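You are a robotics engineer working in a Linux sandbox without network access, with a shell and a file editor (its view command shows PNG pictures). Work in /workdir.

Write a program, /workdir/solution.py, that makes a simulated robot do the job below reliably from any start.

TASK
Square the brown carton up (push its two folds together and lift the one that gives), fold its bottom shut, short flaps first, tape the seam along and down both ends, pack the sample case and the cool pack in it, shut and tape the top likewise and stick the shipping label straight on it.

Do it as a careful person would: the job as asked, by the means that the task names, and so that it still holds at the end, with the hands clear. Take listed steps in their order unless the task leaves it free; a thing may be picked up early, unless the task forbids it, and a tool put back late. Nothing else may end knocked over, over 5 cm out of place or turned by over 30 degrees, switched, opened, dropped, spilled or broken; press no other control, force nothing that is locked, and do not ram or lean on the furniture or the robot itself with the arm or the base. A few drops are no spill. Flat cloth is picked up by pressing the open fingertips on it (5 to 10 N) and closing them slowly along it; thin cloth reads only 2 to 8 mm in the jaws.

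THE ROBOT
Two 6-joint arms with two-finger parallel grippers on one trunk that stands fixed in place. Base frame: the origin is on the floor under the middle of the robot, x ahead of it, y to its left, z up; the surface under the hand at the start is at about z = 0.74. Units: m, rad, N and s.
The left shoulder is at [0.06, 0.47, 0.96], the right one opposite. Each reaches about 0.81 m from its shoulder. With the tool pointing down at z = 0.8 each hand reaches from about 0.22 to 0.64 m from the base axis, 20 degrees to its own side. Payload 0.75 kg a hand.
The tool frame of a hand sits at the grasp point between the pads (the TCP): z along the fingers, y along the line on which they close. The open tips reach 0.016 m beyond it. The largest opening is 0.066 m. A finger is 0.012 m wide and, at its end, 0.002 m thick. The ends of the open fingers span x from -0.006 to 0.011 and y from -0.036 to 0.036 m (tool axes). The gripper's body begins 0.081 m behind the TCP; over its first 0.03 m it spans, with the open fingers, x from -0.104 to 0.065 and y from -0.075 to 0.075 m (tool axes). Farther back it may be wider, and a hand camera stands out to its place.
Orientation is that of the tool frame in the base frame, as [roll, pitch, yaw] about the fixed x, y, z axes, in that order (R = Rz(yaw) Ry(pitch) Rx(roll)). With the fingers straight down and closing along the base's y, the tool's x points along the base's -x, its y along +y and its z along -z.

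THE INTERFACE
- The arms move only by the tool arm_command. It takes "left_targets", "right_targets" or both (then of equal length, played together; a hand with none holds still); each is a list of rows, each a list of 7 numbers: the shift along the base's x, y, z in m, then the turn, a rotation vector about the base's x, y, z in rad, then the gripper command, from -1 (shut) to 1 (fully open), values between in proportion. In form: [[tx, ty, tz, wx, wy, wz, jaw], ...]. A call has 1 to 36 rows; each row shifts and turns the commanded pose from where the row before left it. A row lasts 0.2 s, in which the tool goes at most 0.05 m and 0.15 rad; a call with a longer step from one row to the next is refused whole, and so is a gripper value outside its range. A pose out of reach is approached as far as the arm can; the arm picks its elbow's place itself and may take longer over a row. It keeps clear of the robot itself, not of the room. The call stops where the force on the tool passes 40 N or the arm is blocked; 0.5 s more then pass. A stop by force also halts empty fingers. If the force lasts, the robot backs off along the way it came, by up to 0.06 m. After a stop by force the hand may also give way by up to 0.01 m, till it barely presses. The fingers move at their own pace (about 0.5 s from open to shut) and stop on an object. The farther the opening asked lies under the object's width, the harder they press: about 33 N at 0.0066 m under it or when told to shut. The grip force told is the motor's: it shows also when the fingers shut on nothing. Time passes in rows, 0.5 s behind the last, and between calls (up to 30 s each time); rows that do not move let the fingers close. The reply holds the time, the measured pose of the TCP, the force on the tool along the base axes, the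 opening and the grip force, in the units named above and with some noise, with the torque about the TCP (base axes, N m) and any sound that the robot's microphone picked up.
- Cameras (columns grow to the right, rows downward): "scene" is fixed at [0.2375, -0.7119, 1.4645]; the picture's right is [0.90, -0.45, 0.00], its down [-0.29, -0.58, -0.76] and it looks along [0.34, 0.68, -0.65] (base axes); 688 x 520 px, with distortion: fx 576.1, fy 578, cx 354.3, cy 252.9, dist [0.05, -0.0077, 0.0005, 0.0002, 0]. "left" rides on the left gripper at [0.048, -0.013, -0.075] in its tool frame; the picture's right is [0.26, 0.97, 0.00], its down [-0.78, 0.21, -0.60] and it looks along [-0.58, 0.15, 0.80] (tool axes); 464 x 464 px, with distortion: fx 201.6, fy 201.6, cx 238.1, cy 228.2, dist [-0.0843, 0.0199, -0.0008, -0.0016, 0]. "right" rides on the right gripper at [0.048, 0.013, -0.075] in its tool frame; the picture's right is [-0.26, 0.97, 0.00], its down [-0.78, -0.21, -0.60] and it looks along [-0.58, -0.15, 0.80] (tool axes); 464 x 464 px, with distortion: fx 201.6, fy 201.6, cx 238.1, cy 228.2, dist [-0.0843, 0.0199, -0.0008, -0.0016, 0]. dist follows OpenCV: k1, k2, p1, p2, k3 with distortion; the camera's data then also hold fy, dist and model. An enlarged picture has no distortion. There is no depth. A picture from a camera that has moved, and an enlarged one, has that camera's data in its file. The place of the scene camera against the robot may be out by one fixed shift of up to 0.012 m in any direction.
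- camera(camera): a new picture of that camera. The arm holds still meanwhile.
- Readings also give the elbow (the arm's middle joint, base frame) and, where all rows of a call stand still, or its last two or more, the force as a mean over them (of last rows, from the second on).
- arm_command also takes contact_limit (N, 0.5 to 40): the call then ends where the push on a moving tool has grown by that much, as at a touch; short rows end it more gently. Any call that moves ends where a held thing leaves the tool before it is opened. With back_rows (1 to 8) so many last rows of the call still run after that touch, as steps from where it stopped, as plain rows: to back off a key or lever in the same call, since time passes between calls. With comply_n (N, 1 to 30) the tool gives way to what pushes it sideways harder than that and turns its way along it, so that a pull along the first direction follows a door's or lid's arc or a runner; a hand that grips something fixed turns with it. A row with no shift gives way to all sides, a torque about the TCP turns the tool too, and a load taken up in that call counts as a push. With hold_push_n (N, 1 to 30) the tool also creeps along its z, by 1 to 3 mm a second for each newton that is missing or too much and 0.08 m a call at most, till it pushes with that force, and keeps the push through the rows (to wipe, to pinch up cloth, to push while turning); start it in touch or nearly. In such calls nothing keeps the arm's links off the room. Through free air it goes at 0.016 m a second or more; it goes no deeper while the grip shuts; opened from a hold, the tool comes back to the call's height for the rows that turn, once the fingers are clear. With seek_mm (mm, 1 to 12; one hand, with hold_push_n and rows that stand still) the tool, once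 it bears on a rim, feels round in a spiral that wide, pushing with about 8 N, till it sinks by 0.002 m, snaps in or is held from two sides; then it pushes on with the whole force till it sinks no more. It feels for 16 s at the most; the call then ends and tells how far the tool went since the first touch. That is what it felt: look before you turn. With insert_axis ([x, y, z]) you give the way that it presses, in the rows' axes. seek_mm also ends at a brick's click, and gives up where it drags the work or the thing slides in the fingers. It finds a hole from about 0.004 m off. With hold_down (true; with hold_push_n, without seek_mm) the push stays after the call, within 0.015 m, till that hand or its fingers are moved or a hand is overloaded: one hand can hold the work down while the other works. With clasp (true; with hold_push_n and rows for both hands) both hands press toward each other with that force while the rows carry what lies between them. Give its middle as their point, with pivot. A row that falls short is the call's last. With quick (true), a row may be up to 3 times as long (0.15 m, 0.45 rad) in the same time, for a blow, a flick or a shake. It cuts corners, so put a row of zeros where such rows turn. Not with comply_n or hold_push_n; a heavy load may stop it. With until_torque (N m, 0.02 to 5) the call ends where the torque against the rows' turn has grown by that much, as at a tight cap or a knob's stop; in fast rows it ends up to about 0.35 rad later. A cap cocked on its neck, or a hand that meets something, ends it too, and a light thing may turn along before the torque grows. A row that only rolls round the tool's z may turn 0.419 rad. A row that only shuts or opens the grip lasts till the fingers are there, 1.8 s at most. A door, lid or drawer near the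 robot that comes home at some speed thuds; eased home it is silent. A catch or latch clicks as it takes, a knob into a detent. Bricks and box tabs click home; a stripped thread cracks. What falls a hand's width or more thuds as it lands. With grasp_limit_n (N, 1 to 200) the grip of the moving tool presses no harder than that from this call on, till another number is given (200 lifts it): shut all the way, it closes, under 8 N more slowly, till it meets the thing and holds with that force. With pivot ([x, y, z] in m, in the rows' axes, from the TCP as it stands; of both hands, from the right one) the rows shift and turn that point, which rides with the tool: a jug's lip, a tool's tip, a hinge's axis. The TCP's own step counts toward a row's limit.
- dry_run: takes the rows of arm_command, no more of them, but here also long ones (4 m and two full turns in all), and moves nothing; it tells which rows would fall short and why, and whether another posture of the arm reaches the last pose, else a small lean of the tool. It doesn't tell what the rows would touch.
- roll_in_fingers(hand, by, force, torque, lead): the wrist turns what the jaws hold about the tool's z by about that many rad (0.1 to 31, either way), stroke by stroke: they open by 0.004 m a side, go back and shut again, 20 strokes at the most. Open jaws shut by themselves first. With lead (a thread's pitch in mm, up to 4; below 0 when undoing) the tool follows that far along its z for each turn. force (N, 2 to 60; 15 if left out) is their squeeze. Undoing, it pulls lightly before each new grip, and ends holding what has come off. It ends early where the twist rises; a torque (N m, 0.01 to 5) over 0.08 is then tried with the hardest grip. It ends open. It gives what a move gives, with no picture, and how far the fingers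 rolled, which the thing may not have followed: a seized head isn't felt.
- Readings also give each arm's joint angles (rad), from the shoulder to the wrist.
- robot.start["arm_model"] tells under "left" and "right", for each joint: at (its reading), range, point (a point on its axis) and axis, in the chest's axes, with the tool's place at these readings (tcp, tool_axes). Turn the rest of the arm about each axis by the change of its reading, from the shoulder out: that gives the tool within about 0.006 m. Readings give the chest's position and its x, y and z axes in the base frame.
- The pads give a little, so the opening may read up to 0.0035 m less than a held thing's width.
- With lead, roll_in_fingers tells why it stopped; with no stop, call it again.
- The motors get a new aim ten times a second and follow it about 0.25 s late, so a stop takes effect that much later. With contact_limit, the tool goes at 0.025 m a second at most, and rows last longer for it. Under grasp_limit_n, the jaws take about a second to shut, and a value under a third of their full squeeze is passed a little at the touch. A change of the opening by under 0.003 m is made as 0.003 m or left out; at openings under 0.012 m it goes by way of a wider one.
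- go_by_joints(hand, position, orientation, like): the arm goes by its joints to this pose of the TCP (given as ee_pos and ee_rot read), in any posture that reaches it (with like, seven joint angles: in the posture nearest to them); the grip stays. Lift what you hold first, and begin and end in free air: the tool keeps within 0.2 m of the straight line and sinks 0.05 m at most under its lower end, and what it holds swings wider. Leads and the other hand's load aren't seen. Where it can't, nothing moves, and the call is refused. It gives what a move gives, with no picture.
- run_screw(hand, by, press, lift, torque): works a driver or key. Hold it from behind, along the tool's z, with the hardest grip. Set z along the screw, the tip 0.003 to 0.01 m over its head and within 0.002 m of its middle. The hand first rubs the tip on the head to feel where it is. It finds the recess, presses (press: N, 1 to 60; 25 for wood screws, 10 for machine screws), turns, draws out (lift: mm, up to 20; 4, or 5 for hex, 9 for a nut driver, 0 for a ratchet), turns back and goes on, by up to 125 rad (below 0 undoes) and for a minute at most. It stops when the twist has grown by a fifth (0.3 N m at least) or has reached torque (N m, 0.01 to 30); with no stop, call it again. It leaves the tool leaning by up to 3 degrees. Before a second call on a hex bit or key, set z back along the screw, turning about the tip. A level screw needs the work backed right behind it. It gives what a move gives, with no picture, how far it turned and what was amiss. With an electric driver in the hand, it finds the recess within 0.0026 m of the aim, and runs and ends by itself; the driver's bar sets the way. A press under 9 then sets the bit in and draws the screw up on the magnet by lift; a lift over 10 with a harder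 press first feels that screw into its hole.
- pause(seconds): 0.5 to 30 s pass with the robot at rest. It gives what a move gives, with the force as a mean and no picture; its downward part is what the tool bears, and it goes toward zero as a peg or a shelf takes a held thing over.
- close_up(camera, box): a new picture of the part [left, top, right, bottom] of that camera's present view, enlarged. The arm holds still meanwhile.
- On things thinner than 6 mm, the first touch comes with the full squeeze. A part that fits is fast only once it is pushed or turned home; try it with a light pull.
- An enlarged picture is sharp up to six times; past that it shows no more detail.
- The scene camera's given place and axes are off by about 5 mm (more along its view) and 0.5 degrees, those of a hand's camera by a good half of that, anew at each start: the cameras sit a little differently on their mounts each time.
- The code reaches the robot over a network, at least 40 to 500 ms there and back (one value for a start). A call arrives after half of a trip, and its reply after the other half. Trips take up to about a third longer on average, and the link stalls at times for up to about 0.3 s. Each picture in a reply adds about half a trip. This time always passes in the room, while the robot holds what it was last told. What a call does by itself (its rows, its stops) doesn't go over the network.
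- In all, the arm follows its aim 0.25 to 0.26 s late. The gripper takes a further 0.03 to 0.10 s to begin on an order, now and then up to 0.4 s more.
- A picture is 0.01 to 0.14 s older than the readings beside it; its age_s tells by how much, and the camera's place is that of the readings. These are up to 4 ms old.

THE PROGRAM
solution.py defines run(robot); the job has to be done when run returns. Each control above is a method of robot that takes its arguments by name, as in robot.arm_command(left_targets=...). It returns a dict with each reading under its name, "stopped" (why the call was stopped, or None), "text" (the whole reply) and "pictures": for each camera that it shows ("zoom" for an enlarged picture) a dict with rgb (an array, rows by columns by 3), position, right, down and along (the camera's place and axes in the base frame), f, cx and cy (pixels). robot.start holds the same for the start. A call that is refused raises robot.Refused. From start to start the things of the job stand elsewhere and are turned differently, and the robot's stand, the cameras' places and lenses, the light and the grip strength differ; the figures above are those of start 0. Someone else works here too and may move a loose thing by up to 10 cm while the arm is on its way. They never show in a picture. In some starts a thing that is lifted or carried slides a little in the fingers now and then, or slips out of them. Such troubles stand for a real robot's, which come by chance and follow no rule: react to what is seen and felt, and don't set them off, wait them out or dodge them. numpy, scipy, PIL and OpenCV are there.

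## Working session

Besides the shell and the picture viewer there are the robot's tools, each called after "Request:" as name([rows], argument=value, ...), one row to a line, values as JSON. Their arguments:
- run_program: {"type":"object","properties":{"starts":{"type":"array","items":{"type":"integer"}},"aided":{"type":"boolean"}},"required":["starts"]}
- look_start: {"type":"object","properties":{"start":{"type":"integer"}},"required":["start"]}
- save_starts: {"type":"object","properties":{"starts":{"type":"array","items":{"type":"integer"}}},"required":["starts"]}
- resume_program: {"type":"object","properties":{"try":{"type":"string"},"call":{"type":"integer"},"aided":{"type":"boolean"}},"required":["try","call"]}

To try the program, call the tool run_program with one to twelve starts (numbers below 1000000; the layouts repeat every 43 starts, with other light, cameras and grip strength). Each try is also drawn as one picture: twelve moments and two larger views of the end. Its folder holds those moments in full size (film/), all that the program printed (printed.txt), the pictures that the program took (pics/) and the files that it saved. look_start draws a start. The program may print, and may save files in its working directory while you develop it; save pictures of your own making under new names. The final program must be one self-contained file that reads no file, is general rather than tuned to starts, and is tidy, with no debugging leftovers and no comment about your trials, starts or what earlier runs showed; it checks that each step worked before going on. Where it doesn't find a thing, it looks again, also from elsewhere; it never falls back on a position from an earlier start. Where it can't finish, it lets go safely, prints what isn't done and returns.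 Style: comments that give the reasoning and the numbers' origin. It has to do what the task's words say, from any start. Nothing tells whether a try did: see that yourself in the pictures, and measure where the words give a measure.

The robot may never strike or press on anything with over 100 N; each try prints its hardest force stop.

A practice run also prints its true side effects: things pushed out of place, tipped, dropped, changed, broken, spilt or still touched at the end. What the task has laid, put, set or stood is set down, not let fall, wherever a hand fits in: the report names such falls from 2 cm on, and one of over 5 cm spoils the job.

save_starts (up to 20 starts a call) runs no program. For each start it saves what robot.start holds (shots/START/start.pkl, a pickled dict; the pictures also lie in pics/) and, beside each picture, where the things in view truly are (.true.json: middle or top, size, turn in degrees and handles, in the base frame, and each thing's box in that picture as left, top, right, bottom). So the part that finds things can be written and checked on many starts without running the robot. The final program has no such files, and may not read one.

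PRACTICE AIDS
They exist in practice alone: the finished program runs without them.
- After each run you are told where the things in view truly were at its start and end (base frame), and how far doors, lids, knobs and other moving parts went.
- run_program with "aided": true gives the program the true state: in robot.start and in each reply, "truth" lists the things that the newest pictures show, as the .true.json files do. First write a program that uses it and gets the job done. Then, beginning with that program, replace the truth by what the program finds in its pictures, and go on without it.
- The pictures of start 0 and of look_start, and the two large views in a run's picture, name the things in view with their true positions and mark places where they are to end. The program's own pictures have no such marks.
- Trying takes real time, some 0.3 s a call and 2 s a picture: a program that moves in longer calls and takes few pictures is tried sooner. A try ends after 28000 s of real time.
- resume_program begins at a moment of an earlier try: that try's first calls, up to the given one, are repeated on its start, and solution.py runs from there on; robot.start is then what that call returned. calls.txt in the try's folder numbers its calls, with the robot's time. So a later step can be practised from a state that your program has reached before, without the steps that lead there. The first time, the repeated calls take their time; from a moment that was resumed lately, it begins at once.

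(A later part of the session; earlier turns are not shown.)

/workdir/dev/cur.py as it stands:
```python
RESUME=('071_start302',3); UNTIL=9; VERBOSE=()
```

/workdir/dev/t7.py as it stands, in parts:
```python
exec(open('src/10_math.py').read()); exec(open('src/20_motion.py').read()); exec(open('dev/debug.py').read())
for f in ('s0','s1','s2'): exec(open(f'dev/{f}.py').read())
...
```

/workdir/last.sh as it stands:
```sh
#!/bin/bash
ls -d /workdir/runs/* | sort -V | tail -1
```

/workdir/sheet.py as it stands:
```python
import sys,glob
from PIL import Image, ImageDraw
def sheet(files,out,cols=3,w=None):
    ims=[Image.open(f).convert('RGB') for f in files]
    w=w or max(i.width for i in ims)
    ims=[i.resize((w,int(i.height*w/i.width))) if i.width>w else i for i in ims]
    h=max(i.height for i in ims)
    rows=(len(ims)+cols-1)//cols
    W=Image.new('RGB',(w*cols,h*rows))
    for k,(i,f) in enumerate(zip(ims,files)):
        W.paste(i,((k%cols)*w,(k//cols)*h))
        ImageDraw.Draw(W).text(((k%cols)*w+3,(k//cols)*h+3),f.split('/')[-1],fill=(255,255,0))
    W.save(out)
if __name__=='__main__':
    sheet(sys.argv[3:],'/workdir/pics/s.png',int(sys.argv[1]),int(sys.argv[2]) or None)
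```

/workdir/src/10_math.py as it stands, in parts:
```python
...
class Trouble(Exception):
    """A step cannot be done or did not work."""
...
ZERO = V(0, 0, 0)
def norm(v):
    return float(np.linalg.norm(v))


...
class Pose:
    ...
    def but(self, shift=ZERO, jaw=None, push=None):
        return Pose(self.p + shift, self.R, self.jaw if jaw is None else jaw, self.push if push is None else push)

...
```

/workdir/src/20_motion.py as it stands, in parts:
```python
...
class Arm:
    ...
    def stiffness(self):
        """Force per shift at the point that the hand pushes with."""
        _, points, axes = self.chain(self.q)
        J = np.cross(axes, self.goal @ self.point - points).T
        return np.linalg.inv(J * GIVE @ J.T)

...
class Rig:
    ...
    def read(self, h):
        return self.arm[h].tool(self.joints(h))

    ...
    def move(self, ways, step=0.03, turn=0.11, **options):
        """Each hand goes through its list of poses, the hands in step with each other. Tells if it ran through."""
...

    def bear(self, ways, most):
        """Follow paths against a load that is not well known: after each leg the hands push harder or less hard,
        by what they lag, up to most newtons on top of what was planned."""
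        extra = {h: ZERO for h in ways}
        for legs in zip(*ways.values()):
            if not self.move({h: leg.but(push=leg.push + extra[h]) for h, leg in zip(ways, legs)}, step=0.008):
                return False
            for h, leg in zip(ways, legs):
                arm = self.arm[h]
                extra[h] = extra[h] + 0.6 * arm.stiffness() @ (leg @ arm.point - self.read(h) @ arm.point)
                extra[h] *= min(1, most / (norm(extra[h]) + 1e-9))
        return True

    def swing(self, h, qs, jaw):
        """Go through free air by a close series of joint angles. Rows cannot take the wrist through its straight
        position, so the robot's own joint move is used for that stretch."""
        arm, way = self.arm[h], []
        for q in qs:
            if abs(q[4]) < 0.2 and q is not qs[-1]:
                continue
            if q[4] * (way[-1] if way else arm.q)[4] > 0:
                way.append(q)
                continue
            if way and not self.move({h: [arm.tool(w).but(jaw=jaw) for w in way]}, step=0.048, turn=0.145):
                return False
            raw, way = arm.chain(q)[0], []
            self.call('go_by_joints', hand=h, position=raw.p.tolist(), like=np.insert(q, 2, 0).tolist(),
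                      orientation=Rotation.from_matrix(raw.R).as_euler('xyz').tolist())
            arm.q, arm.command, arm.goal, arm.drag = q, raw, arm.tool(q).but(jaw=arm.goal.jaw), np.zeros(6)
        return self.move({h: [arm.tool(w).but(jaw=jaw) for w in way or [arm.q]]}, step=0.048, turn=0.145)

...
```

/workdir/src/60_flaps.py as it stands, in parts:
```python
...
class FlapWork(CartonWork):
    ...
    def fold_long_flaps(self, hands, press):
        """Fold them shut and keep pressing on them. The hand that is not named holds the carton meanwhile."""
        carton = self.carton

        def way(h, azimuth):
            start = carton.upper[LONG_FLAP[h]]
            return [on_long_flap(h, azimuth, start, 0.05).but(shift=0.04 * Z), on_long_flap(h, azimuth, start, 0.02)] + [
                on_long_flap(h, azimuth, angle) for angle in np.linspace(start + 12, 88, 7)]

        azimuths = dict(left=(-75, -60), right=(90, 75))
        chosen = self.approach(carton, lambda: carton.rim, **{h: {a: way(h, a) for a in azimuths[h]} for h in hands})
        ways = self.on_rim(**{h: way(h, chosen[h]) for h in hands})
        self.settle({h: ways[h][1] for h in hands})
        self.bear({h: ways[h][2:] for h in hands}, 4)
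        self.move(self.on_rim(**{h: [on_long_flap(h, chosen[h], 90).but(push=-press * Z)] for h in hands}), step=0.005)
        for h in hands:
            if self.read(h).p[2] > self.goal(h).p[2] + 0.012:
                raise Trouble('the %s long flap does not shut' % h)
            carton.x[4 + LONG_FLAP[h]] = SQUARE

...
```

```bash
cd /workdir && cat dev/debug.py mk.sh rs.sh logs.sh res.sh dev/h.py; cat dev/lib.py; ls; du -sh .
```

```text
# ======== debug harness
import sys, pickle, time, types, os, io, traceback
np.set_printoptions(precision=3, suppress=True, linewidth=200)
_m=sys.modules.setdefault('sol',types.ModuleType('sol'))
def _register():
    for k,v in list(globals().items()):
        if isinstance(v,type) and k[0].isupper() and v.__module__==Pose.__module__ and k!='Rotation': setattr(_m,k,v)
    for v in list(vars(_m).values()):
        if isinstance(v,type): v.__module__='sol'
def mm(v): return re.sub(r' +',' ',str(np.round(np.asarray(v)*1e3).astype(int))).replace('[ ','[')
def ints(v): return re.sub(r' +',' ',str(np.round(np.asarray(v)).astype(int))).replace('[ ','[')
NAMES={'carton':'brown carton','tape gun':'red tape gun'}
class DJob(Job):
    verbose=False
    def __init__(s,robot):
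        s.n=0; s.T={}; s.fresh={}; s.npic=0; s.hist=[]; s.note(robot.start); super().__init__(robot)
    def note(s,r):
        if r.get('truth') is not None and (r.get('truth') or not s.fresh):
            s.fresh={t['name'].replace('brown carton ',''):t for t in r['truth']}; s.T.update(s.fresh)
    def state(s): return {k:v for k,v in s.__dict__.items() if k not in('robot','hist','verbose')}|{'reply':{k:v for k,v in s.reply.items() if k!='pictures'}}
    def call(s,name,**k):
        r=super().call(name,**k); s.n+=1; s.note(r)
        s.hist.append((s.n,name,k,{a:b for a,b in r.items() if a not in('pictures','truth')}))
        if name in('camera','close_up'): s.npic+=1
        why=(r.get('stopped') or '')+' '.join(l for l in r['text'].split('\n') if 'out of reach' in l)
        if why and 'as was asked' not in why: print('  STOP',s.n,why[:160])
        for l in r['text'].split('\n'):
            if 'heard' in l and 'rip' not in l: print('  [%d]'%s.n,l[:100])
        return r
    def move(s,ways,**k):
        r=super().move(ways,**k)
        if s.verbose and k.get('step')!=.048: s.show('mv',list(ways))
        return r
    def errors(s,thing):
        t=s.T.get(NAMES.get(thing.name,thing.name))
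        if not t: return ''
        if thing is s.carton:
            if thing.stance=='tube': return 'e%s %.1f'%(mm(thing.x[:2]-t['centre'][:2]),deg(wrap(thing.x[2]-rad(t['yaw']))))+' | '+s.flaps()
            try: l,r=[V(*s.T[k+' wall']['centre']) for k in HANDS]
            except KeyError: return ''
            return 'e%s %.1f'%(mm(thing.pose.p-(l+r)/2),deg(wrap(thing.x[2]-np.arctan2(*(r-l)[1::-1]),np.pi)))+' | '+s.flaps()
        return 'e%s %.1f'%(mm(thing.pose.p-t['centre']),deg(wrap(thing.x[2]-rad(t['yaw']+90*(thing is s.label)),np.pi)))
    def flaps(s):
        o=''
        for k,t in sorted(s.T.items()):
            if 'now' in t and abs(t['now'])>=1 and k not in ('right wall','left wall'): o+=''.join(w[0] for w in k.split()[:2])+':%d '%(t['now'] if k!='back wall' else 180-t['now'])
        return o
    def measure(s,thing,views,*a,**k):
        FITS.clear(); t0=time.process_time(); ok=super().measure(thing,views,*a,**k); f=FITS[-1] if FITS else None
        x=thing.x
        print('  [%d] %s %s %s'%(s.n,'saw' if ok else 'MISSED',thing.name,''.join(w.eye.name[0] for w in views)),' '.join('%.2f/%d'%(f.share,f.met) for f in FITS),
              (mm(x[:2])+' %.0f '%deg(x[2])+(ints(deg(x[3:8]))+' ' if thing is s.carton else '')+s.errors(thing)) if ok else '')
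        LOOKS.append(pickle.dumps(dict(n=s.n,ok=ok,thing=thing,fit=f,pictures=[(w.eye.name,w.n,w.q) for w in views],optics=s.optics,T=s.T)))
        return ok
    def view(s,name):
        w=super().view(name); w.n=s.n; return w
    def rate(s,h,way,skip=()):
        r=super().rate(h,way,skip); s.last_rate=getattr(s,'last_rate',[])[-30:]+[r[0]]; return r
    def approach(s,thing,origin,cameras=CAMERAS,**o):
        c=super().approach(thing,origin,cameras,**o)
        print('  approach',{h[0]:(k,int(100*s.rate(h,[origin()@p for p in o[h][k]],[thing])[0])) for h,k in c.items()}); return c
    def pic(s,cam='scene'): return s.call('camera',camera=cam)['pictures'][cam]
    def zoom_at(s,p,half=0.2):
        c=SCENE[0]; d=np.asarray(p)-c['position']; z=d@c['along']
        u=c['cx']+c['f']*(d@c['right'])/z; v=c['cy']+c['f']*(d@c['down'])/z; w=half*c['f']/z
        try: s.call('close_up',camera='scene',box=[int(b) for b in (max(0,u-w*1.33),max(0,v-w),min(688,u+w*1.33),min(520,v+w))])
        except s.robot.Refused: pass
    def show(s,tag='',hands=HANDS):
        o='  [%d] %s'%(s.n,tag)
        for h in hands:
            r=s.read(h); g=s.goal(h); o+=' |%s%s e%s F%s w%.0f'%(h[0],mm(r.p),mm(r.p-g.p),ints(s.force(h)),1e3*s.width(h))
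        c=s.fresh.get('brown carton')
        print(o,('C%s y%d t%s '%(mm(c['centre']),c['yaw'],c['tilt'])+s.flaps()) if c else '')
FITS=[]; LOOKS=[]; SCENE=[]
_fit=Fit.__init__
def _init(self,*a,**k): _fit(self,*a,**k); FITS.append(self)
Fit.__init__=_init
RESUME=None; UNTIL=99; VERBOSE=()
def extra(b): pass
def run(robot):
    cv2.setNumThreads(1); sys.stdout=open('log.txt','w',buffering=1); _register(); states={}; first=0
    if RESUME:
        old=pickle.load(open(f'/workdir/runs/{RESUME[0]}/states.pkl','rb')); first=RESUME[1]
        states={k:v for k,v in old.items() if k=='scene' or k<first}; SCENE.append(old['scene'])
        b=DJob.__new__(DJob); b.__dict__.update(pickle.loads(old[first])); b.robot=robot; b.hist=[]; b.npic=0
    else:
        b=DJob(robot); SCENE.append({k:v for k,v in robot.start['pictures']['scene'].items() if k!='rgb'})
    states['scene']=SCENE[0]; t0=time.time()
    try:
        for i,(what,step,*args) in enumerate(b.steps()):
            if i<first: continue
            states[i]=pickle.dumps(b.state()); print('== %d %s (call %d, t %.0f, real %.0f)'%(i,what,b.n,b.reply['t'],time.time()-t0))
            if i>=UNTIL: break
            b.verbose=i in VERBOSE; step(*args); b.verbose=False
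        else:
            states[i+1]=pickle.dumps(b.state()); print('== %d ALL DONE (call %d, t %.0f, real %.0f)'%(i+1,b.n,b.reply['t'],time.time()-t0))
        extra(b)
    except Trouble as e:
        print('TROUBLE',b.n,e,np.round(getattr(b,'last_rate',[])[-6:],2)); b.show(); b.pic(); b.pic('left'); b.pic('right')
    except Exception: print('CRASH',traceback.format_exc()[-900:])
    finally:
        pickle.dump(b.hist,open('hist.pkl','wb')); pickle.dump(states,open('states.pkl','wb')); pickle.dump(LOOKS,open('looks.pkl','wb'))
#!/bin/bash
cd /workdir; cat src/[1-8]*.py dev/debug.py "$@" > solution.py; python3 -m py_compile solution.py
#!/bin/bash
# rs.sh run step until [verbose steps]: build for a resume and print the call number
cd /workdir; R=$(basename runs/$1*); echo "RESUME=('$R',$2); UNTIL=$3; VERBOSE=($4,)" | sed 's/(,)/()/' > dev/cur.py; ./mk.sh dev/cur.py $5
grep -h "^== $2 " runs/$R/log.txt | tail -1; echo $R
#!/bin/bash
# logs of the newest run number; $1 = grep pattern
cd /workdir; N=$(basename $(./last.sh) | cut -d_ -f1); date +%T
for d in runs/${N}_*; do echo "#### $d"; grep -E "${1:-.}" $d/log.txt | cut -c1-${2:-220}; done
#!/bin/bash
cd /workdir; L=$(./last.sh); echo $L $(date +%T); cat $L/log.txt; tail -n 8 $L/printed.txt | grep -v '^$'; python3 sheet.py ${1:-3} ${2:-450} $(ls $L/pics/*.png | grep -v /000_) 2>/dev/null
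"""python3 dev/h.py run first last [hands]: the calls of a run"""
import pickle,sys,glob,numpy as np,re
np.set_printoptions(precision=2,suppress=True,linewidth=200)
H=pickle.load(open(glob.glob('/workdir/runs/'+sys.argv[1]+'*')[0]+'/hist.pkl','rb'))
for n,name,k,r in H:
    if int(sys.argv[2])<=n<=int(sys.argv[3]) and 'left_ee_pos' in r:
        o='%d %s%s'%(n,name[:3],max([len(v) for a,v in k.items() if 'targets' in a]+[0]))
        for h in (sys.argv[4:] or ['left','right']): o+=' |%s q%s F%s w%.1f'%(np.round(1e3*np.array(r[h+'_ee_pos'])).astype(int),np.delete(r[h+'_joint angles'],2),np.round(r[h+'_contact_force']).astype(int),1e3*r[h+'_grip_width'])
        print(re.sub(' +',' ',o).replace('[ ','['))
import pickle,sys,glob,json,time
from PIL import Image
for f in sorted(glob.glob('/workdir/src/[1-8]*.py')): exec(open(f).read())
np.set_printoptions(precision=4, suppress=True, linewidth=200)
sys.path.insert(0,'/workdir/dev')
from lay import truth
def states(run):
    S=pickle.load(open(f'/workdir/runs/{run}/states.pkl','rb')); return {k:pickle.loads(v) for k,v in S.items()}
def P_(v): return Pose(*v[1:])
def raw(rep,h): return Pose(rep[h+'_ee_pos'], Rotation.from_euler('xyz', rep[h+'_ee_rot']).as_matrix())
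def load(f):
    c=json.load(open(f[:-4]+'.json')); c={k:(np.array(v) if isinstance(v,list) else v) for k,v in c.items()}
    c['rgb']=np.array(Image.open(f).convert('RGB')); return c
def shot(s): return pickle.load(open(f'/workdir/shots/{s}/start.pkl','rb'))
ST=shot(0)
TOLD={h:raw(ST,h).inv()@given_pose(ST['pictures'][h]) for h in HANDS}
def optics_of(st):
    arms={h:Arm(h) for h in HANDS}
    for h,a in arms.items(): a.q=np.delete(st[h+'_joint angles'],2); a.goal=raw(st,h).but(jaw=1)
    O=Optics(arms,{h:raw(st,h).inv()@given_pose(st['pictures'][h]) for h in HANDS})
    for n,p in st['pictures'].items(): View(O,n,p)
    return O
def run_views(run,O=None):
    """all pictures of a run: (call number, View, reply before)"""
    S=states(run); H=pickle.load(open(f'/workdir/runs/{run}/hist.pkl','rb')); n0=max(S)-len(H)
    if O is None: O=optics_of({**S[0]['reply'],'pictures':{n:load(f'/workdir/runs/{run}/pics/000_{n}.png') for n in ('scene','left','right')}})
    F=[f for f in sorted(glob.glob(f'/workdir/runs/{run}/pics/*.png')) if '/000_' not in f]; out=[]
    for i,(name,k,r) in enumerate(H):
        if name in('camera','close_up'):
            f=F.pop(0); st=S[n0+i]
            for h in HANDS: O.eye[h].arm.q=np.delete(st['reply'][h+'_joint angles'],2)
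            w=View(O,k['camera'],load(f)); w.n=n0+i+1; w.T=S[n0+i+1]['T']; w.file=f; w.reply=st['reply']; out.append(w)
    return O,out
def overlay(view,solids,k=1,crop=False,reach=3):
    im=cv2.resize((view.rgb*175).clip(0,255).astype(np.uint8),None,fx=k,fy=k)
    col,w,uv,out=view.outline(solids)
    for c in set(col):
        m=col==c; off,j=view.edges(c,uv[m],out[m],reach)
        for p,o,jj in zip(uv[m],off,j):
            cv2.circle(im,tuple((((p+.5)*k-.5)*8).astype(int).tolist()),9,(0,255,0) if abs(o)<2.5 else (255,0,255) if jj else (80,80,255),-1,cv2.LINE_AA,3)
    if crop and len(uv):
        c=(uv.min(0)+uv.max(0))/2*k; h=(uv.max(0)-uv.min(0)).max()*k*.6+8; im=cv2.getRectSubPix(im,(int(2*h),int(2*h)),tuple(map(float,c)))
    return im
def sheet(ims,cols=4,w=400,labels=None):
    T=[]
    for i,im in enumerate(ims):
        f=w/max(im.shape[:2]); t=np.zeros((w,w,3),np.uint8); r=cv2.resize(im,None,fx=f,fy=f,interpolation=cv2.INTER_AREA)[:w,:w]; t[:r.shape[0],:r.shape[1]]=r
        if labels: cv2.putText(t,str(labels[i]),(3,14),0,.5,(255,255,0),1,cv2.LINE_AA)
        T.append(t)
    while len(T)%cols: T.append(T[0]*0)
    Image.fromarray(np.vstack([np.hstack(T[i:i+cols]) for i in range(0,len(T),cols)])).save('/workdir/pics/s.png')
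PAL=dict(dim=(70,70,70),black=(0,0,0),card=(190,140,70),roll=(255,255,0),orange=(255,100,0),red=(200,0,0),blue=(0,100,255),white=(255,255,255))
def classes(view):
    im=np.full(view.rgb.shape,160,np.uint8)
    for k,c in PAL.items(): im[view.masks[k]>0]=c
    return im
def calibrated(s,pin=True):
    O,W=run_views(f'069_start{s}'); t=W[-1].T['brown carton']; g=V(*t['centre'][:2],rad(t['yaw']),rad(2))
    for h in HANDS:
        o=np.median([Fit(lambda v:fingers(w.carrier@Pose(v,np.eye(3)),.066),ZERO,[.003]*3,[w],(12,8,5,3,3),True).x for w in W if w.eye.name==h],0); O.eye[h].mount=O.eye[h].told.but(shift=-o)
    O.learn(Fit(tube,g,[1e-3,1e-3,.005,1e-4],W[:1]+W[3:],(30,30,20,12,8,5,3,3)))
    for w in W: w.place()
    return O,W
def crop(w,p,half,im=None):
    uv,d=w.project(np.asarray(p)[None]); h=half*w.f[0]/d[0]
    return cv2.resize(cv2.getRectSubPix((w.rgb*175).clip(0,255).astype(np.uint8) if im is None else im,(int(2*h),int(2*h)),tuple(map(float,uv[0]))),(400,400),interpolation=cv2.INTER_CUBIC)
__pycache__
dev
last.sh
logs.sh
mk.sh
pics
res.sh
rs.sh
runs
sheet.py
shots
solution.py
src
src_old_1031
start0
745M	.
```

```bash
cd /workdir && ls runs | tail -8; cat runs/072*/log.txt | cut -c1-220; python3 dev/h.py 072 140 154; cat runs/072*/calls.txt | sed -n 140,156p | cut -c1-200; ls runs/072*/pics | tail -30
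```

```text
069_start17
069_start201
069_start302
070_start17
070_start4
071_start17
071_start302
072_start302
== 3 place it (call 80, t 140, real 0)
  [89] saw carton slr 0.92/248 [378 -214] -82 [81 0 1 1 -1] e[3 0 -1] 0.1 | bw:81 
  approach {'r': ((0, 1), 25)}
  [101] saw carton slr 0.94/277 [385 -137] -3 [81 -1 1 1 -1] e[3 1 -1] -0.1 | bt:1 bw:81 
== 4 splay (call 101, t 181, real 43)
  [108] saw carton slr 0.85/357 [386 -136] -2 [81 -1 0 0 0] e[4 1 -1] -0.0 | bt:1 bw:81 
  approach {'l': ((42, -65), 7), 'r': ((30, 90), 25)}
  [117] saw carton slr 0.98/517 [383 -141] -4 [85 0 0 -42 -35] e[4 2 -1] 0.1 | bb:-43 bw:84 fb:-35 ft:1 
== 5 fold the bottom shut (call 117, t 225, real 89)
  [122] saw carton slr 0.93/459 [384 -142] -4 [85 -1 1 -43 -35] e[4 1 -1] 0.3 | bb:-43 bw:84 fb:-35 ft:1 
  approach {'l': (-35, 10), 'r': (25, 25)}
  [143] saw carton slr 0.90/311 [379 -143] -5 [87 82 84 -43 -36] e[4 1 -1] 0.2 | bb:-43 bt:1 bw:87 fb:-35 lb:79 rb:85 
  approach {'l': (-75, 24), 'r': (90, 25)}
  STOP 150 stopped in row 3 (left hand): the arm was blocked; the commanded pose is now the measured one
  STOP 151 stopped in row 20 (left hand): the arm was blocked (hand on something outside); the commanded pose is now the measured one
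  STOP 153 stopped in row 10 (left hand): the arm was blocked; the commanded pose is now the measured one
  [156] MISSED carton slr 0.04/10 0.20/58 0.14/40 0.15/44 
  [164] MISSED carton lrs 0.08/35 0.12/47 0.11/40 0.09/34 
  [164] MISSED carton l 0.19/28 0.20/21 0.37/40 0.57/69 
  [164] MISSED carton r 0.07/10 0.17/24 0.14/20 0.13/19 
  [171] MISSED carton lrs 0.04/19 0.18/80 0.14/59 0.15/67 
  [171] MISSED carton l 0.09/14 0.08/12 0.15/22 0.08/12 
  [171] MISSED carton r 0.07/10 0.21/37 0.21/36 0.35/53 
  [175] MISSED carton ls 0.25/40 0.60/114 0.60/113 0.60/113 
  [175] saw carton l 0.01/1 0.84/32 [318 -163] -9 [90 86 86 50 50] e[5 51 45] -1.7 | bb:-20 bt:1 bw:86 fb:-4 lb:77 rb:85 
== 6 take gun (call 175, t 380, real 261)
  [177] saw tape gun r 0.83/143 [473 -502] 4 e[3 0 0] 0.4
  approach {'r': (-15, 25)}
== 7 tape (call 182, t 394, real 279)
  [185] MISSED carton sl 0.35/77 0.35/91 0.39/114 0.35/91 
  [189] MISSED carton ls 0.58/129 0.33/82 0.15/35 0.22/53 
  [189] saw carton l 0.72/87 [322 -165] -7 [91 86 86 50 47] e[9 49 45] -0.1 | bb:-20 bt:1 bw:86 fb:-4 lb:77 rb:85 
  [192] MISSED carton sl 0.30/69 0.39/114 0.33/88 0.34/88 
  [197] MISSED carton ls 0.54/105 0.35/105 0.35/105 0.35/101 
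  [197] saw carton l 0.65/62 0.74/70 [311 -163] -7 [91 86 86 78 45] e[-2 51 45] 0.3 | bb:-20 bt:1 bw:86 fb:-4 lb:77 rb:85 
  [200] MISSED carton sl 0.34/74 0.38/117 0.35/92 0.34/93 
  [204] MISSED carton ls 0.44/109 0.32/78 0.31/74 0.32/79 
  [204] MISSED carton l 0.47/67 0.47/58 0.47/58 0.49/60 
  [208] MISSED carton ls 0.54/111 0.39/99 0.40/98 0.40/98 
  [208] MISSED carton l 0.64/78 0.42/55 0.64/78 0.64/79 
  [212] MISSED carton ls 0.58/76 0.60/113 0.60/113 0.60/113 
  [212] saw carton l 0.94/33 [320 -164] -7 [91 86 86 78 45] e[7 50 45] -0.4 | bb:-20 bt:1 bw:86 fb:-4 lb:77 rb:85 
  [215] MISSED carton sl 0.32/73 0.34/89 0.33/89 0.41/118 
  [219] MISSED carton ls 0.54/119 0.18/42 0.19/48 0.18/42 
  [219] MISSED carton l 0.69/83 0.69/83 0.69/83 0.68/82 
  [223] MISSED carton ls 0.56/109 0.34/86 0.34/86 0.39/107 
  [223] saw carton l 0.72/68 [311 -163] -7 [91 86 86 82 46] e[-2 51 45] 0.2 | bb:-20 bt:1 bw:86 fb:-4 lb:77 rb:85 
TROUBLE 223 the carton does not stay where it is seen [-0.6  -0.6   0.25  0.25  0.25  0.25]
  [223]  |l[311 173 1037] e[0 0 0] F[0 0 -3] w66 |r[478 -531 984] e[1 -1 9] F[0 0 -4] w22 C[309 -215 744] y-7 t2 bb:-20 bt:1 bw:86 fb:-4 lb:77 rb:85 
140 arm17 |[384 31 971] q[0.74 0.3 1.76 1.17 0.59 1.63] F[0 0 2] w0.0 |[355 -309 979] q[-0.01 -0.06 2.23 1.04 1.22 1.1 ] F[2 -1 2] w0.0
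144 arm2 |[375 5 951] q[0.8 0.37 1.74 1.27 0.54 1.52] F[-3 3 1] w0.0 |[349 -286 955] q[0.08 -0.02 2.27 1.11 1.12 1.05] F[1 -1 1] w0.0
145 arm1 |[377 5 950] q[0.8 0.38 1.74 1.28 0.55 1.51] F[-3 2 1] w0.0 |[350 -286 954] q[0.08 -0.02 2.27 1.11 1.12 1.05] F[0 0 2] w0.0
146 arm1 |[377 6 949] q[0.79 0.38 1.74 1.27 0.55 1.53] F[-2 2 1] w0.0 |[349 -286 954] q[0.08 -0.02 2.28 1.11 1.12 1.05] F[1 1 2] w0.0
147 arm5 |[374 -16 967] q[0.83 0.39 1.63 1.09 0.56 1.76] F[-4 5 -1] w0.0 |[352 -259 973] q[0.18 -0.06 2.22 1.09 1.07 1.19] F[0 -1 -3] w0.0
148 arm3 |[371 -38 978] q[0.88 0.42 1.51 0.87 0.58 2.01] F[-4 5 0] w0.0 |[353 -239 981] q[0.26 -0.07 2.18 1.04 1.02 1.31] F[0 -1 -2] w0.0
149 arm3 |[395 -42 981] q[0.87 0.48 1.38 0.69 0.63 2.2 ] F[-3 16 2] w0.0 |[364 -229 982] q[0.31 -0.04 2.13 0.99 0.96 1.4 ] F[-7 -13 5] w0.0
150 arm3 |[432 -36 966] q[0.83 0.56 1.27 0.56 0.67 2.35] F[2 -2 1] w0.0 |[361 -210 968] q[0.38 -0. 2.1 0.95 0.91 1.46] F[2 0 0] w0.0
151 arm21 |[454 -36 939] q[0.83 0.66 1.13 0.39 0.75 2.49] F[4 -4 1] w0.0 |[368 -205 939] q[0.44 0.05 2.09 0.85 0.81 1.53] F[2 0 0] w0.0
152 pau0 |[453 -36 939] q[0.83 0.66 1.13 0.39 0.75 2.49] F[3 -2 1] w0.0 |[367 -205 938] q[0.44 0.05 2.09 0.85 0.81 1.53] F[1 0 -1] w0.0
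153 arm18 |[458 -39 945] q[0.8 0.7 1.04 0.48 0.84 2.35] F[3 -3 1] w0.0 |[358 -199 938] q[0.48 0.01 2.15 0.89 0.71 1.64] F[-3 0 0] w0.0
140 284.4 s arm_command
141 284.6 s camera
142 285.1 s camera
143 285.5 s camera
144 287.0 s arm_command
145 288.0 s arm_command
146 288.9 s arm_command
147 290.8 s arm_command
148 292.1 s arm_command
149 293.5 s arm_command
150 295.3 s arm_command
151 299.9 s arm_command
152 310.7 s pause
153 313.4 s arm_command
154 313.7 s camera
155 314.2 s camera
156 314.6 s camera
237_left.json
237_left.png
239_scene.json
239_scene.png
241_left.json
241_left.png
243_scene.json
243_scene.png
245_left.json
245_left.png
247_scene.json
247_scene.png
249_scene.json
249_scene.png
250_left.json
250_left.png
252_left.json
252_left.png
254_scene.json
254_scene.png
256_left.json
256_left.png
258_scene.json
258_scene.png
259_scene.json
259_scene.png
260_left.json
260_left.png
261_right.json
261_right.png
```

```bash
cd /workdir && ls runs/072*/pics/*.png | head -40 | tr '\n' ' '; ls runs/072*/film; python3 sheet.py 3 460 $(ls runs/072*/pics/*.png | sed -n '10,18p')
```

```text
runs/072_start302/pics/101_right.png runs/072_start302/pics/110_scene.png runs/072_start302/pics/111_left.png runs/072_start302/pics/112_right.png runs/072_start302/pics/123_scene.png runs/072_start302/pics/124_left.png runs/072_start302/pics/125_right.png runs/072_start302/pics/132_scene.png runs/072_start302/pics/133_left.png runs/072_start302/pics/134_right.png runs/072_start302/pics/142_scene.png runs/072_start302/pics/143_left.png runs/072_start302/pics/144_right.png runs/072_start302/pics/148_scene.png runs/072_start302/pics/149_left.png runs/072_start302/pics/150_right.png runs/072_start302/pics/172_scene.png runs/072_start302/pics/173_left.png runs/072_start302/pics/174_right.png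 runs/072_start302/pics/186_scene.png runs/072_start302/pics/187_left.png runs/072_start302/pics/188_right.png runs/072_start302/pics/190_left.png runs/072_start302/pics/195_right.png runs/072_start302/pics/197_scene.png runs/072_start302/pics/199_left.png runs/072_start302/pics/203_right.png runs/072_start302/pics/205_scene.png runs/072_start302/pics/207_left.png runs/072_start302/pics/209_scene.png runs/072_start302/pics/211_right.png runs/072_start302/pics/216_right.png runs/072_start302/pics/219_scene.png runs/072_start302/pics/220_left.png runs/072_start302/pics/222_left.png runs/072_start302/pics/224_scene.png runs/072_start302/pics/226_scene.png runs/072_start302/pics/227_left.png runs/072_start302/pics/230_left.png runs/072_start302/pics/232_scene.png 00_0s.png
01_39s.png
02_76s.png
03_121s.png
04_176s.png
05_226s.png
06_285s.png
07_373s.png
08_437s.png
09_468s.png
10_494s.png
11_508s.png
```

View /workdir/pics/s.png

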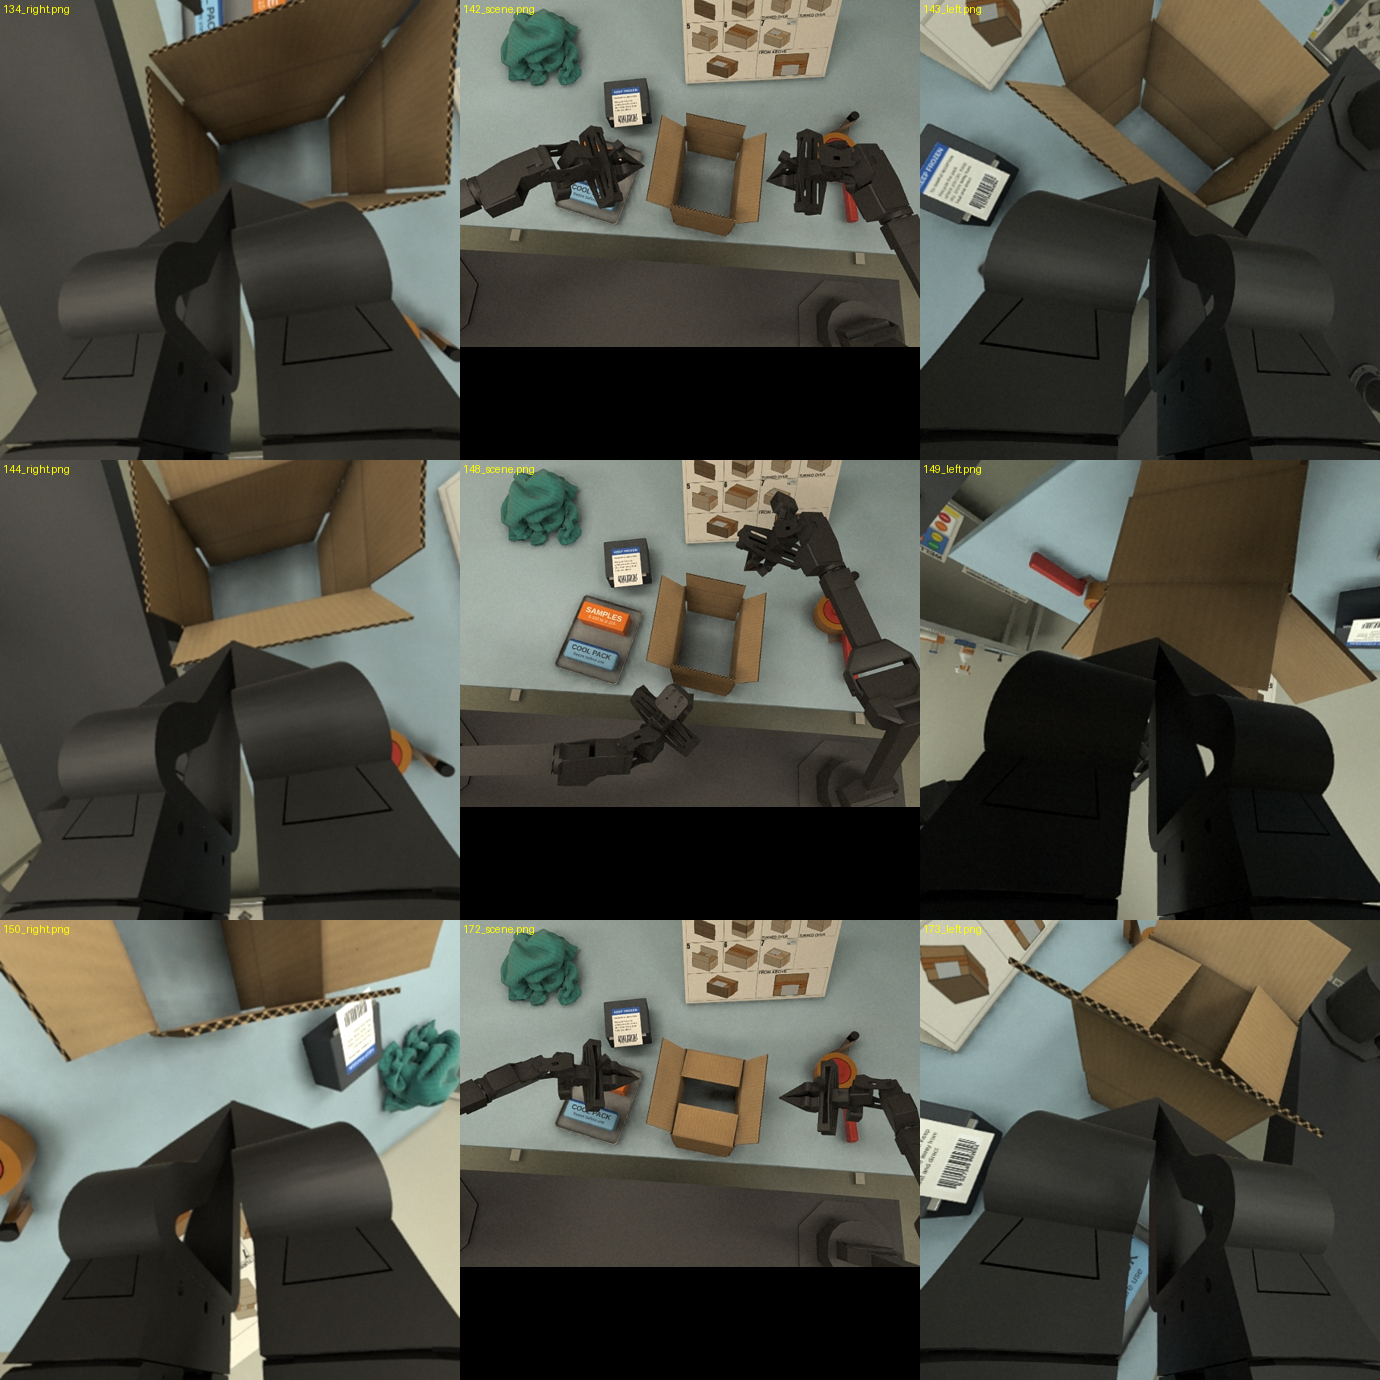

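```bash
cd /workdir && python3 - <<'E'
import re
s=open('src/20_motion.py').read()
old=s[s.index("    def bear(self"):s.index("    def swing(self")]
new='''    def bear(self, ways, most, jam=0.022):
        """Follow paths against a load that is not well known: after each leg the hands push harder or less hard,
        by what they lag, up to most newtons on top of what was planned. Ends where a hand lags as if jammed."""
        extra = {h: ZERO for h in ways}
        for legs in zip(*ways.values()):
            if not self.move({h: leg.but(push=leg.push + extra[h]) for h, leg in zip(ways, legs)}, step=0.008):
                return False
            for h, leg in zip(ways, legs):
                arm = self.arm[h]
                lag = leg @ arm.point - self.read(h) @ arm.point
                if norm(lag) > jam:
                    return False
                extra[h] = extra[h] + 0.6 * arm.stiffness() @ lag
                extra[h] *= min(1, most / (norm(extra[h]) + 1e-9))
        return True

'''
open('src/20_motion.py','w').write(s.replace(old,new))
s=open('src/60_flaps.py').read()
s=s.replace("""        self.bear({h: ways[h][2:] for h in hands}, 4)
""","""        if not self.bear({h: ways[h][2:] for h in hands}, 4):
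            raise Trouble('a long flap jams')
""")
open('src/60_flaps.py','w').write(s)
E
./rs.sh 072 5 6 5
```

```text
== 5 fold the bottom shut (call 117, t 225, real 89)
072_start302
```

Request:
resume_program(try="072_start302", call=117, aided=true)

```text
start 302: the program ran to its end; ended at 295 s after 35 calls; force stops 0; side effects: shipper is still touched; shipper back is still touched; shipper front bottom is still touched; picture: runs/073_start302/film.png
truly, at the start (base frame, m): brown carton middle [0.386, -0.147, 0.742], turned -78.0 degrees; sample case middle [0.446, 0.139, 0.771], turned -103.0 degrees; brown carton inside top [0.342, -0.156, 0.816], turned -78.0 degrees; cool pack middle [0.344, 0.163, 0.761], turned -103.0 degrees; shipping label middle [0.586, 0.09, 0.815], turned -79.0 degrees; cold goods tray middle [0.395, 0.151, 0.748], turned -103.0 degrees; brown carton back wall middle [0.416, -0.288, 0.751], turned to 178.0 degrees (shut 90.0, open 0.0); brown carton back bottom flap middle [0.331, -0.307, 0.751], turned to 0.0 degrees (shut 90.0, open 0.0); brown carton front bottom flap middle [0.3, -0.165, 0.742], turned to 0.0 degrees (shut 90.0, open 0.0); brown carton left wall middle [0.379, -0.115, 0.748], turned to 2.0 degrees (shut 90.0, open 0.0); brown carton left bottom flap middle [0.297, -0.132, 0.748], turned to 0.0 degrees (shut 90.0, open 0.0); brown carton left top flap middle [0.46, -0.097, 0.748], turned to 0.0 degrees (shut 90.0, open 0.0); brown carton back top flap middle [0.502, -0.27, 0.751], turned to 0.0 degrees (shut 90.0, open 0.0); brown carton front top flap middle [0.471, -0.128, 0.742], turned to 0.0 degrees (shut 90.0, open 0.0); label feeder middle [0.612, 0.095, 0.777],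 turned -79.0 degrees; red tape gun middle [0.47, -0.502, 0.769], turned 4.0 degrees
truly, at the end (base frame, m): brown carton middle [0.427, -0.213, 0.896], turned -5.0 degrees; sample case middle [0.446, 0.139, 0.771], turned -103.0 degrees; brown carton inside top [0.454, -0.143, 0.938], turned -5.0 degrees; cool pack middle [0.344, 0.163, 0.761], turned -103.0 degrees; shipping label middle [0.586, 0.09, 0.815], turned -79.0 degrees; brown carton front bottom flap middle [0.462, -0.236, 0.97], turned to -27.9 degrees (shut 90.0, open 0.0); brown carton left bottom flap middle [0.399, -0.14, 0.976], turned to 78.4 degrees (shut 90.0, open 0.0); brown carton back bottom flap middle [0.488, -0.052, 0.97], turned to -34.1 degrees (shut 90.0, open 0.0); brown carton back wall middle [0.45, -0.066, 0.897], turned to 93.4 degrees (shut 90.0, open 0.0); brown carton left wall middle [0.343, -0.131, 0.943], turned to 86.6 degrees (shut 90.0, open 0.0); brown carton left top flap middle [0.307, -0.125, 0.868], turned to 0.0 degrees (shut 90.0, open 0.0); brown carton back top flap middle [0.412, -0.06, 0.818], turned to 0.4 degrees (shut 90.0, open 0.0); brown carton front top flap middle [0.39, -0.206, 0.817], turned to 1.0 degrees (shut 90.0, open 0.0); brown carton right bottom flap middle [0.524, -0.147, 0.911], turned to 84.6 degrees (shut 90.0, open 0.0); brown carton right wall middle [0.534, -0.148, 0.849], turned to 86.6 degrees (shut 90.0, open 0.0); brown carton right top flap middle [0.498, -0.143, 0.774], turned to -0.0 degrees (shut 90.0, open 0.0)
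truly, parts that move: brown carton back wall turns from 90 (shut) to 0 (open) degrees: 178 at the start, 92.2 to 178 on the way, 93.4 at the end; brown carton back bottom flap turns from 90 (shut) to 0 (open) degrees: 0 at the start, -76 to 0.8 on the way, -34.1 at the end; brown carton front bottom flap turns from 90 (shut) to 0 (open) degrees: 0 at the start, -64.4 to 0.1 on the way, -27.9 at the end; brown carton left wall turns from 90 (shut) to 0 (open) degrees: 2 at the start, 2 to 87.8 on the way, 86.6 at the end; brown carton left bottom flap turns from 90 (shut) to 0 (open) degrees: 0 at the start, 0 to 130.8 on the way, 78.4 at the end; brown carton left top flap turns from 90 (shut) to 0 (open) degrees: 0 at the start, 0 to 0 on the way, 0 at the end; brown carton back top flap turns from 90 (shut) to 0 (open) degrees: 0 at the start, -0.6 to 2.7 on the way, 0.4 at the end; brown carton front top flap turns from 90 (shut) to 0 (open) degrees: 0 at the start, -0.5 to 2.3 on the way, 1 at the end
```

```bash
cd /workdir && ./logs.sh . 200; python3 sheet.py 3 460 $(ls runs/073*/pics/*.png | tail -3)
```

```text
11:08:11
#### runs/073_start302
== 5 fold the bottom shut (call 117, t 225, real 0)
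  [122] saw carton slr 0.92/461 [384 -142] -4 [85 -1 1 -43 -35] e[4 1 -1] 0.2 | bb:-43 bw:84 fb:-35 ft:1 
  approach {'l': (-35, 10), 'r': (25, 25)}
  [123] mv |l[240 -137 966] e[0 -2 1] F[-1 6 0] w0 |r[518 -158 969] e[-2 0 -1] F[-6 -4 -1] w0 C[368 -216 864] y-4 t90 bb:-43 bw:84 fb:-35 ft:1 
  [124] mv |l[241 -134 964] e[1 0 -2] F[2 -7 -1] w0 |r[520 -157 971] e[1 1 2] F[-8 -4 -1] w0 C[368 -216 864] y-4 t90 bb:-43 bw:84 fb:-35 ft:1 
  [125] mv |l[241 -133 965] e[1 1 0] F[2 -9 0] w0 |r[521 -158 971] e[1 0 1] F[2 1 2] w0 C[368 -216 864] y-4 t90 bb:-43 bw:84 fb:-35 ft:1 
  [126] mv |l[268 -138 968] e[-3 -1 2] F[-4 7 1] w0 |r[492 -159 968] e[3 -3 -3] F[11 4 0] w0 C[367 -218 864] y-4 t90 bb:-43 bw:84 fb:-35 ft:1 lb:7 rb:8 
  [127] mv |l[274 -142 966] e[-9 -4 3] F[-6 8 2] w0 |r[483 -160 969] e[6 -6 0] F[12 3 1] w0 C[367 -218 864] y-2 t90 bb:-43 bw:84 fb:-35 ft:1 lb:17 rb:16 
  [128] mv |l[291 -139 959] e[-4 0 1] F[-7 8 2] w0 |r[465 -152 964] e[-1 1 0] F[10 4 4] w0 C[367 -214 864] y-2 t90 bb:-43 bt:2 bw:84 fb:-35 lb:38 rb:41 
  [129] mv |l[298 -142 952] e[-5 -2 2] F[-7 6 3] w0 |r[455 -151 954] e[-1 0 -2] F[10 5 3] w0 C[367 -215 864] y-2 t90 bb:-43 bt:1 bw:84 fb:-35 lb:52 rb:58 
  [130] mv |l[303 -142 945] e[-5 -2 3] F[-6 4 4] w0 |r[448 -150 945] e[-1 0 0] F[6 3 3] w0 C[367 -215 864] y-2 t90 bb:-43 bt:1 bw:85 fb:-35 lb:67 rb:70 
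  [131] mv |l[308 -141 935] e[-3 -1 3] F[-5 8 5] w0 |r[445 -151 934] e[0 -1 2] F[6 1 8] w0 C[369 -215 864] y-3 t90 bb:-43 bt:1 bw:86 fb:-35 lb:83 rb:84 
  [132] mv |l[319 -135 921] e[9 6 0] F[-1 7 2] w0 |r[446 -152 922] e[1 -2 1] F[2 0 6] w0 C[371 -215 864] y-3 t90 bb:-43 bt:1 bw:87 fb:-35 lb:101 rb:100 
  [133] mv |l[307 -139 916] e[1 2 3] F[0 7 3] w0 |r[449 -152 911] e[1 -2 0] F[0 0 6] w0 C[371 -215 864] y-3 t90 bb:-43 bt:1 bw:87 fb:-35 lb:115 rb:116 
  [134] mv |l[301 -139 907] e[-1 1 1] F[3 4 4] w0 |r[452 -153 902] e[1 -2 0] F[-5 -2 6] w0 C[371 -215 864] y-3 t90 bb:-43 bt:1 bw:87 fb:-37 lb:130 rb:130 
  [135] mv |l[301 -140 908] e[3 0 5] F[8 -8 12] w0 |r[456 -151 897] e[1 0 0] F[-7 -3 4] w0 C[371 -216 864] y-3 t90 bb:-43 bw:87 fb:-38 ft:1 lb:130 rb:137 
  [136] mv |l[302 -140 909] e[4 0 6] F[4 5 8] w0 |r[456 -150 897] e[2 1 0] F[-4 -1 4] w0 C[371 -216 864] y-3 t90 bb:-43 bw:87 fb:-38 ft:1 lb:130 rb:138 
  [138] mv |l[287 -137 1025] e[1 2 0] F[0 0 -3] w0 |r[470 -154 1026] e[0 -2 -2] F[-7 -4 -2] w0 C[371 -217 864] y-4 t90 bb:-43 bw:87 fb:-35 ft:1 lb:78 rb:84 
  [143] saw carton slr 0.89/313 [382 -142] -4 [88 82 84 -43 -36] e[4 1 -1] 0.1 | bb:-43 bw:87 fb:-35 ft:1 lb:78 rb:84 
  approach {'l': (-75, 25), 'r': (90, 25)}
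  [144] mv |l[379 7 952] e[1 -1 2] F[-3 4 1] w0 |r[364 -288 959] e[1 -1 2] F[1 0 1] w0 C[371 -217 864] y-4 t90 bb:-43 bw:87 fb:-35 ft:1 lb:78 rb:84 
  [145] mv |l[380 9 949] e[2 0 -1] F[0 0 2] w0 |r[363 -286 957] e[0 0 -1] F[1 0 2] w0 C[371 -217 864] y-4 t90 bb:-43 bw:87 fb:-35 ft:1 lb:78 rb:84 
  [146] mv |l[376 9 948] e[-2 1 -2] F[-3 2 -2] w0 C[371 -217 864] y-4 t90 bb:-43 bw:87 fb:-35 ft:1 lb:78 rb:84 
  [147] mv |l[375 -17 974] e[-2 -1 1] F[-5 4 0] w0 |r[363 -259 977] e[-1 0 -1] F[-1 -2 -3] w0 C[370 -212 871] y-3 t89 bb:-31 bw:87 fb:-26 ft:1 lb:78 rb:84 
  [148] mv |l[374 -37 984] e[-2 -1 1] F[-3 6 0] w0 |r[366 -237 985] e[0 1 0] F[1 -1 -4] w0 C[414 -213 898] y3 t90 bb:-32 bw:86 fb:-26 ft:1 lb:78 rb:84 
  [149] mv |l[395 -43 983] e[21 16 -2] F[-3 15 -1] w0 |r[374 -229 983] e[6 -11 -1] F[-6 -11 1] w0 C[427 -213 896] y-5 t88 bb:-34 bw:86 fb:-27 ft:1 lb:78 rb:84 
TROUBLE 149 a long flap jams [0.24 0.02 0.25 0.25 0.25 0.25]
  [149]  |l[395 -43 983] e[21 16 -2] F[-3 15 -1] w0 |r[374 -229 983] e[6 -11 -1] F[-6 -11 1] w0 C[427 -213 896] y-5 t88 bb:-34 bw:86 fb:-27 ft:1 lb:78 rb:84 
```

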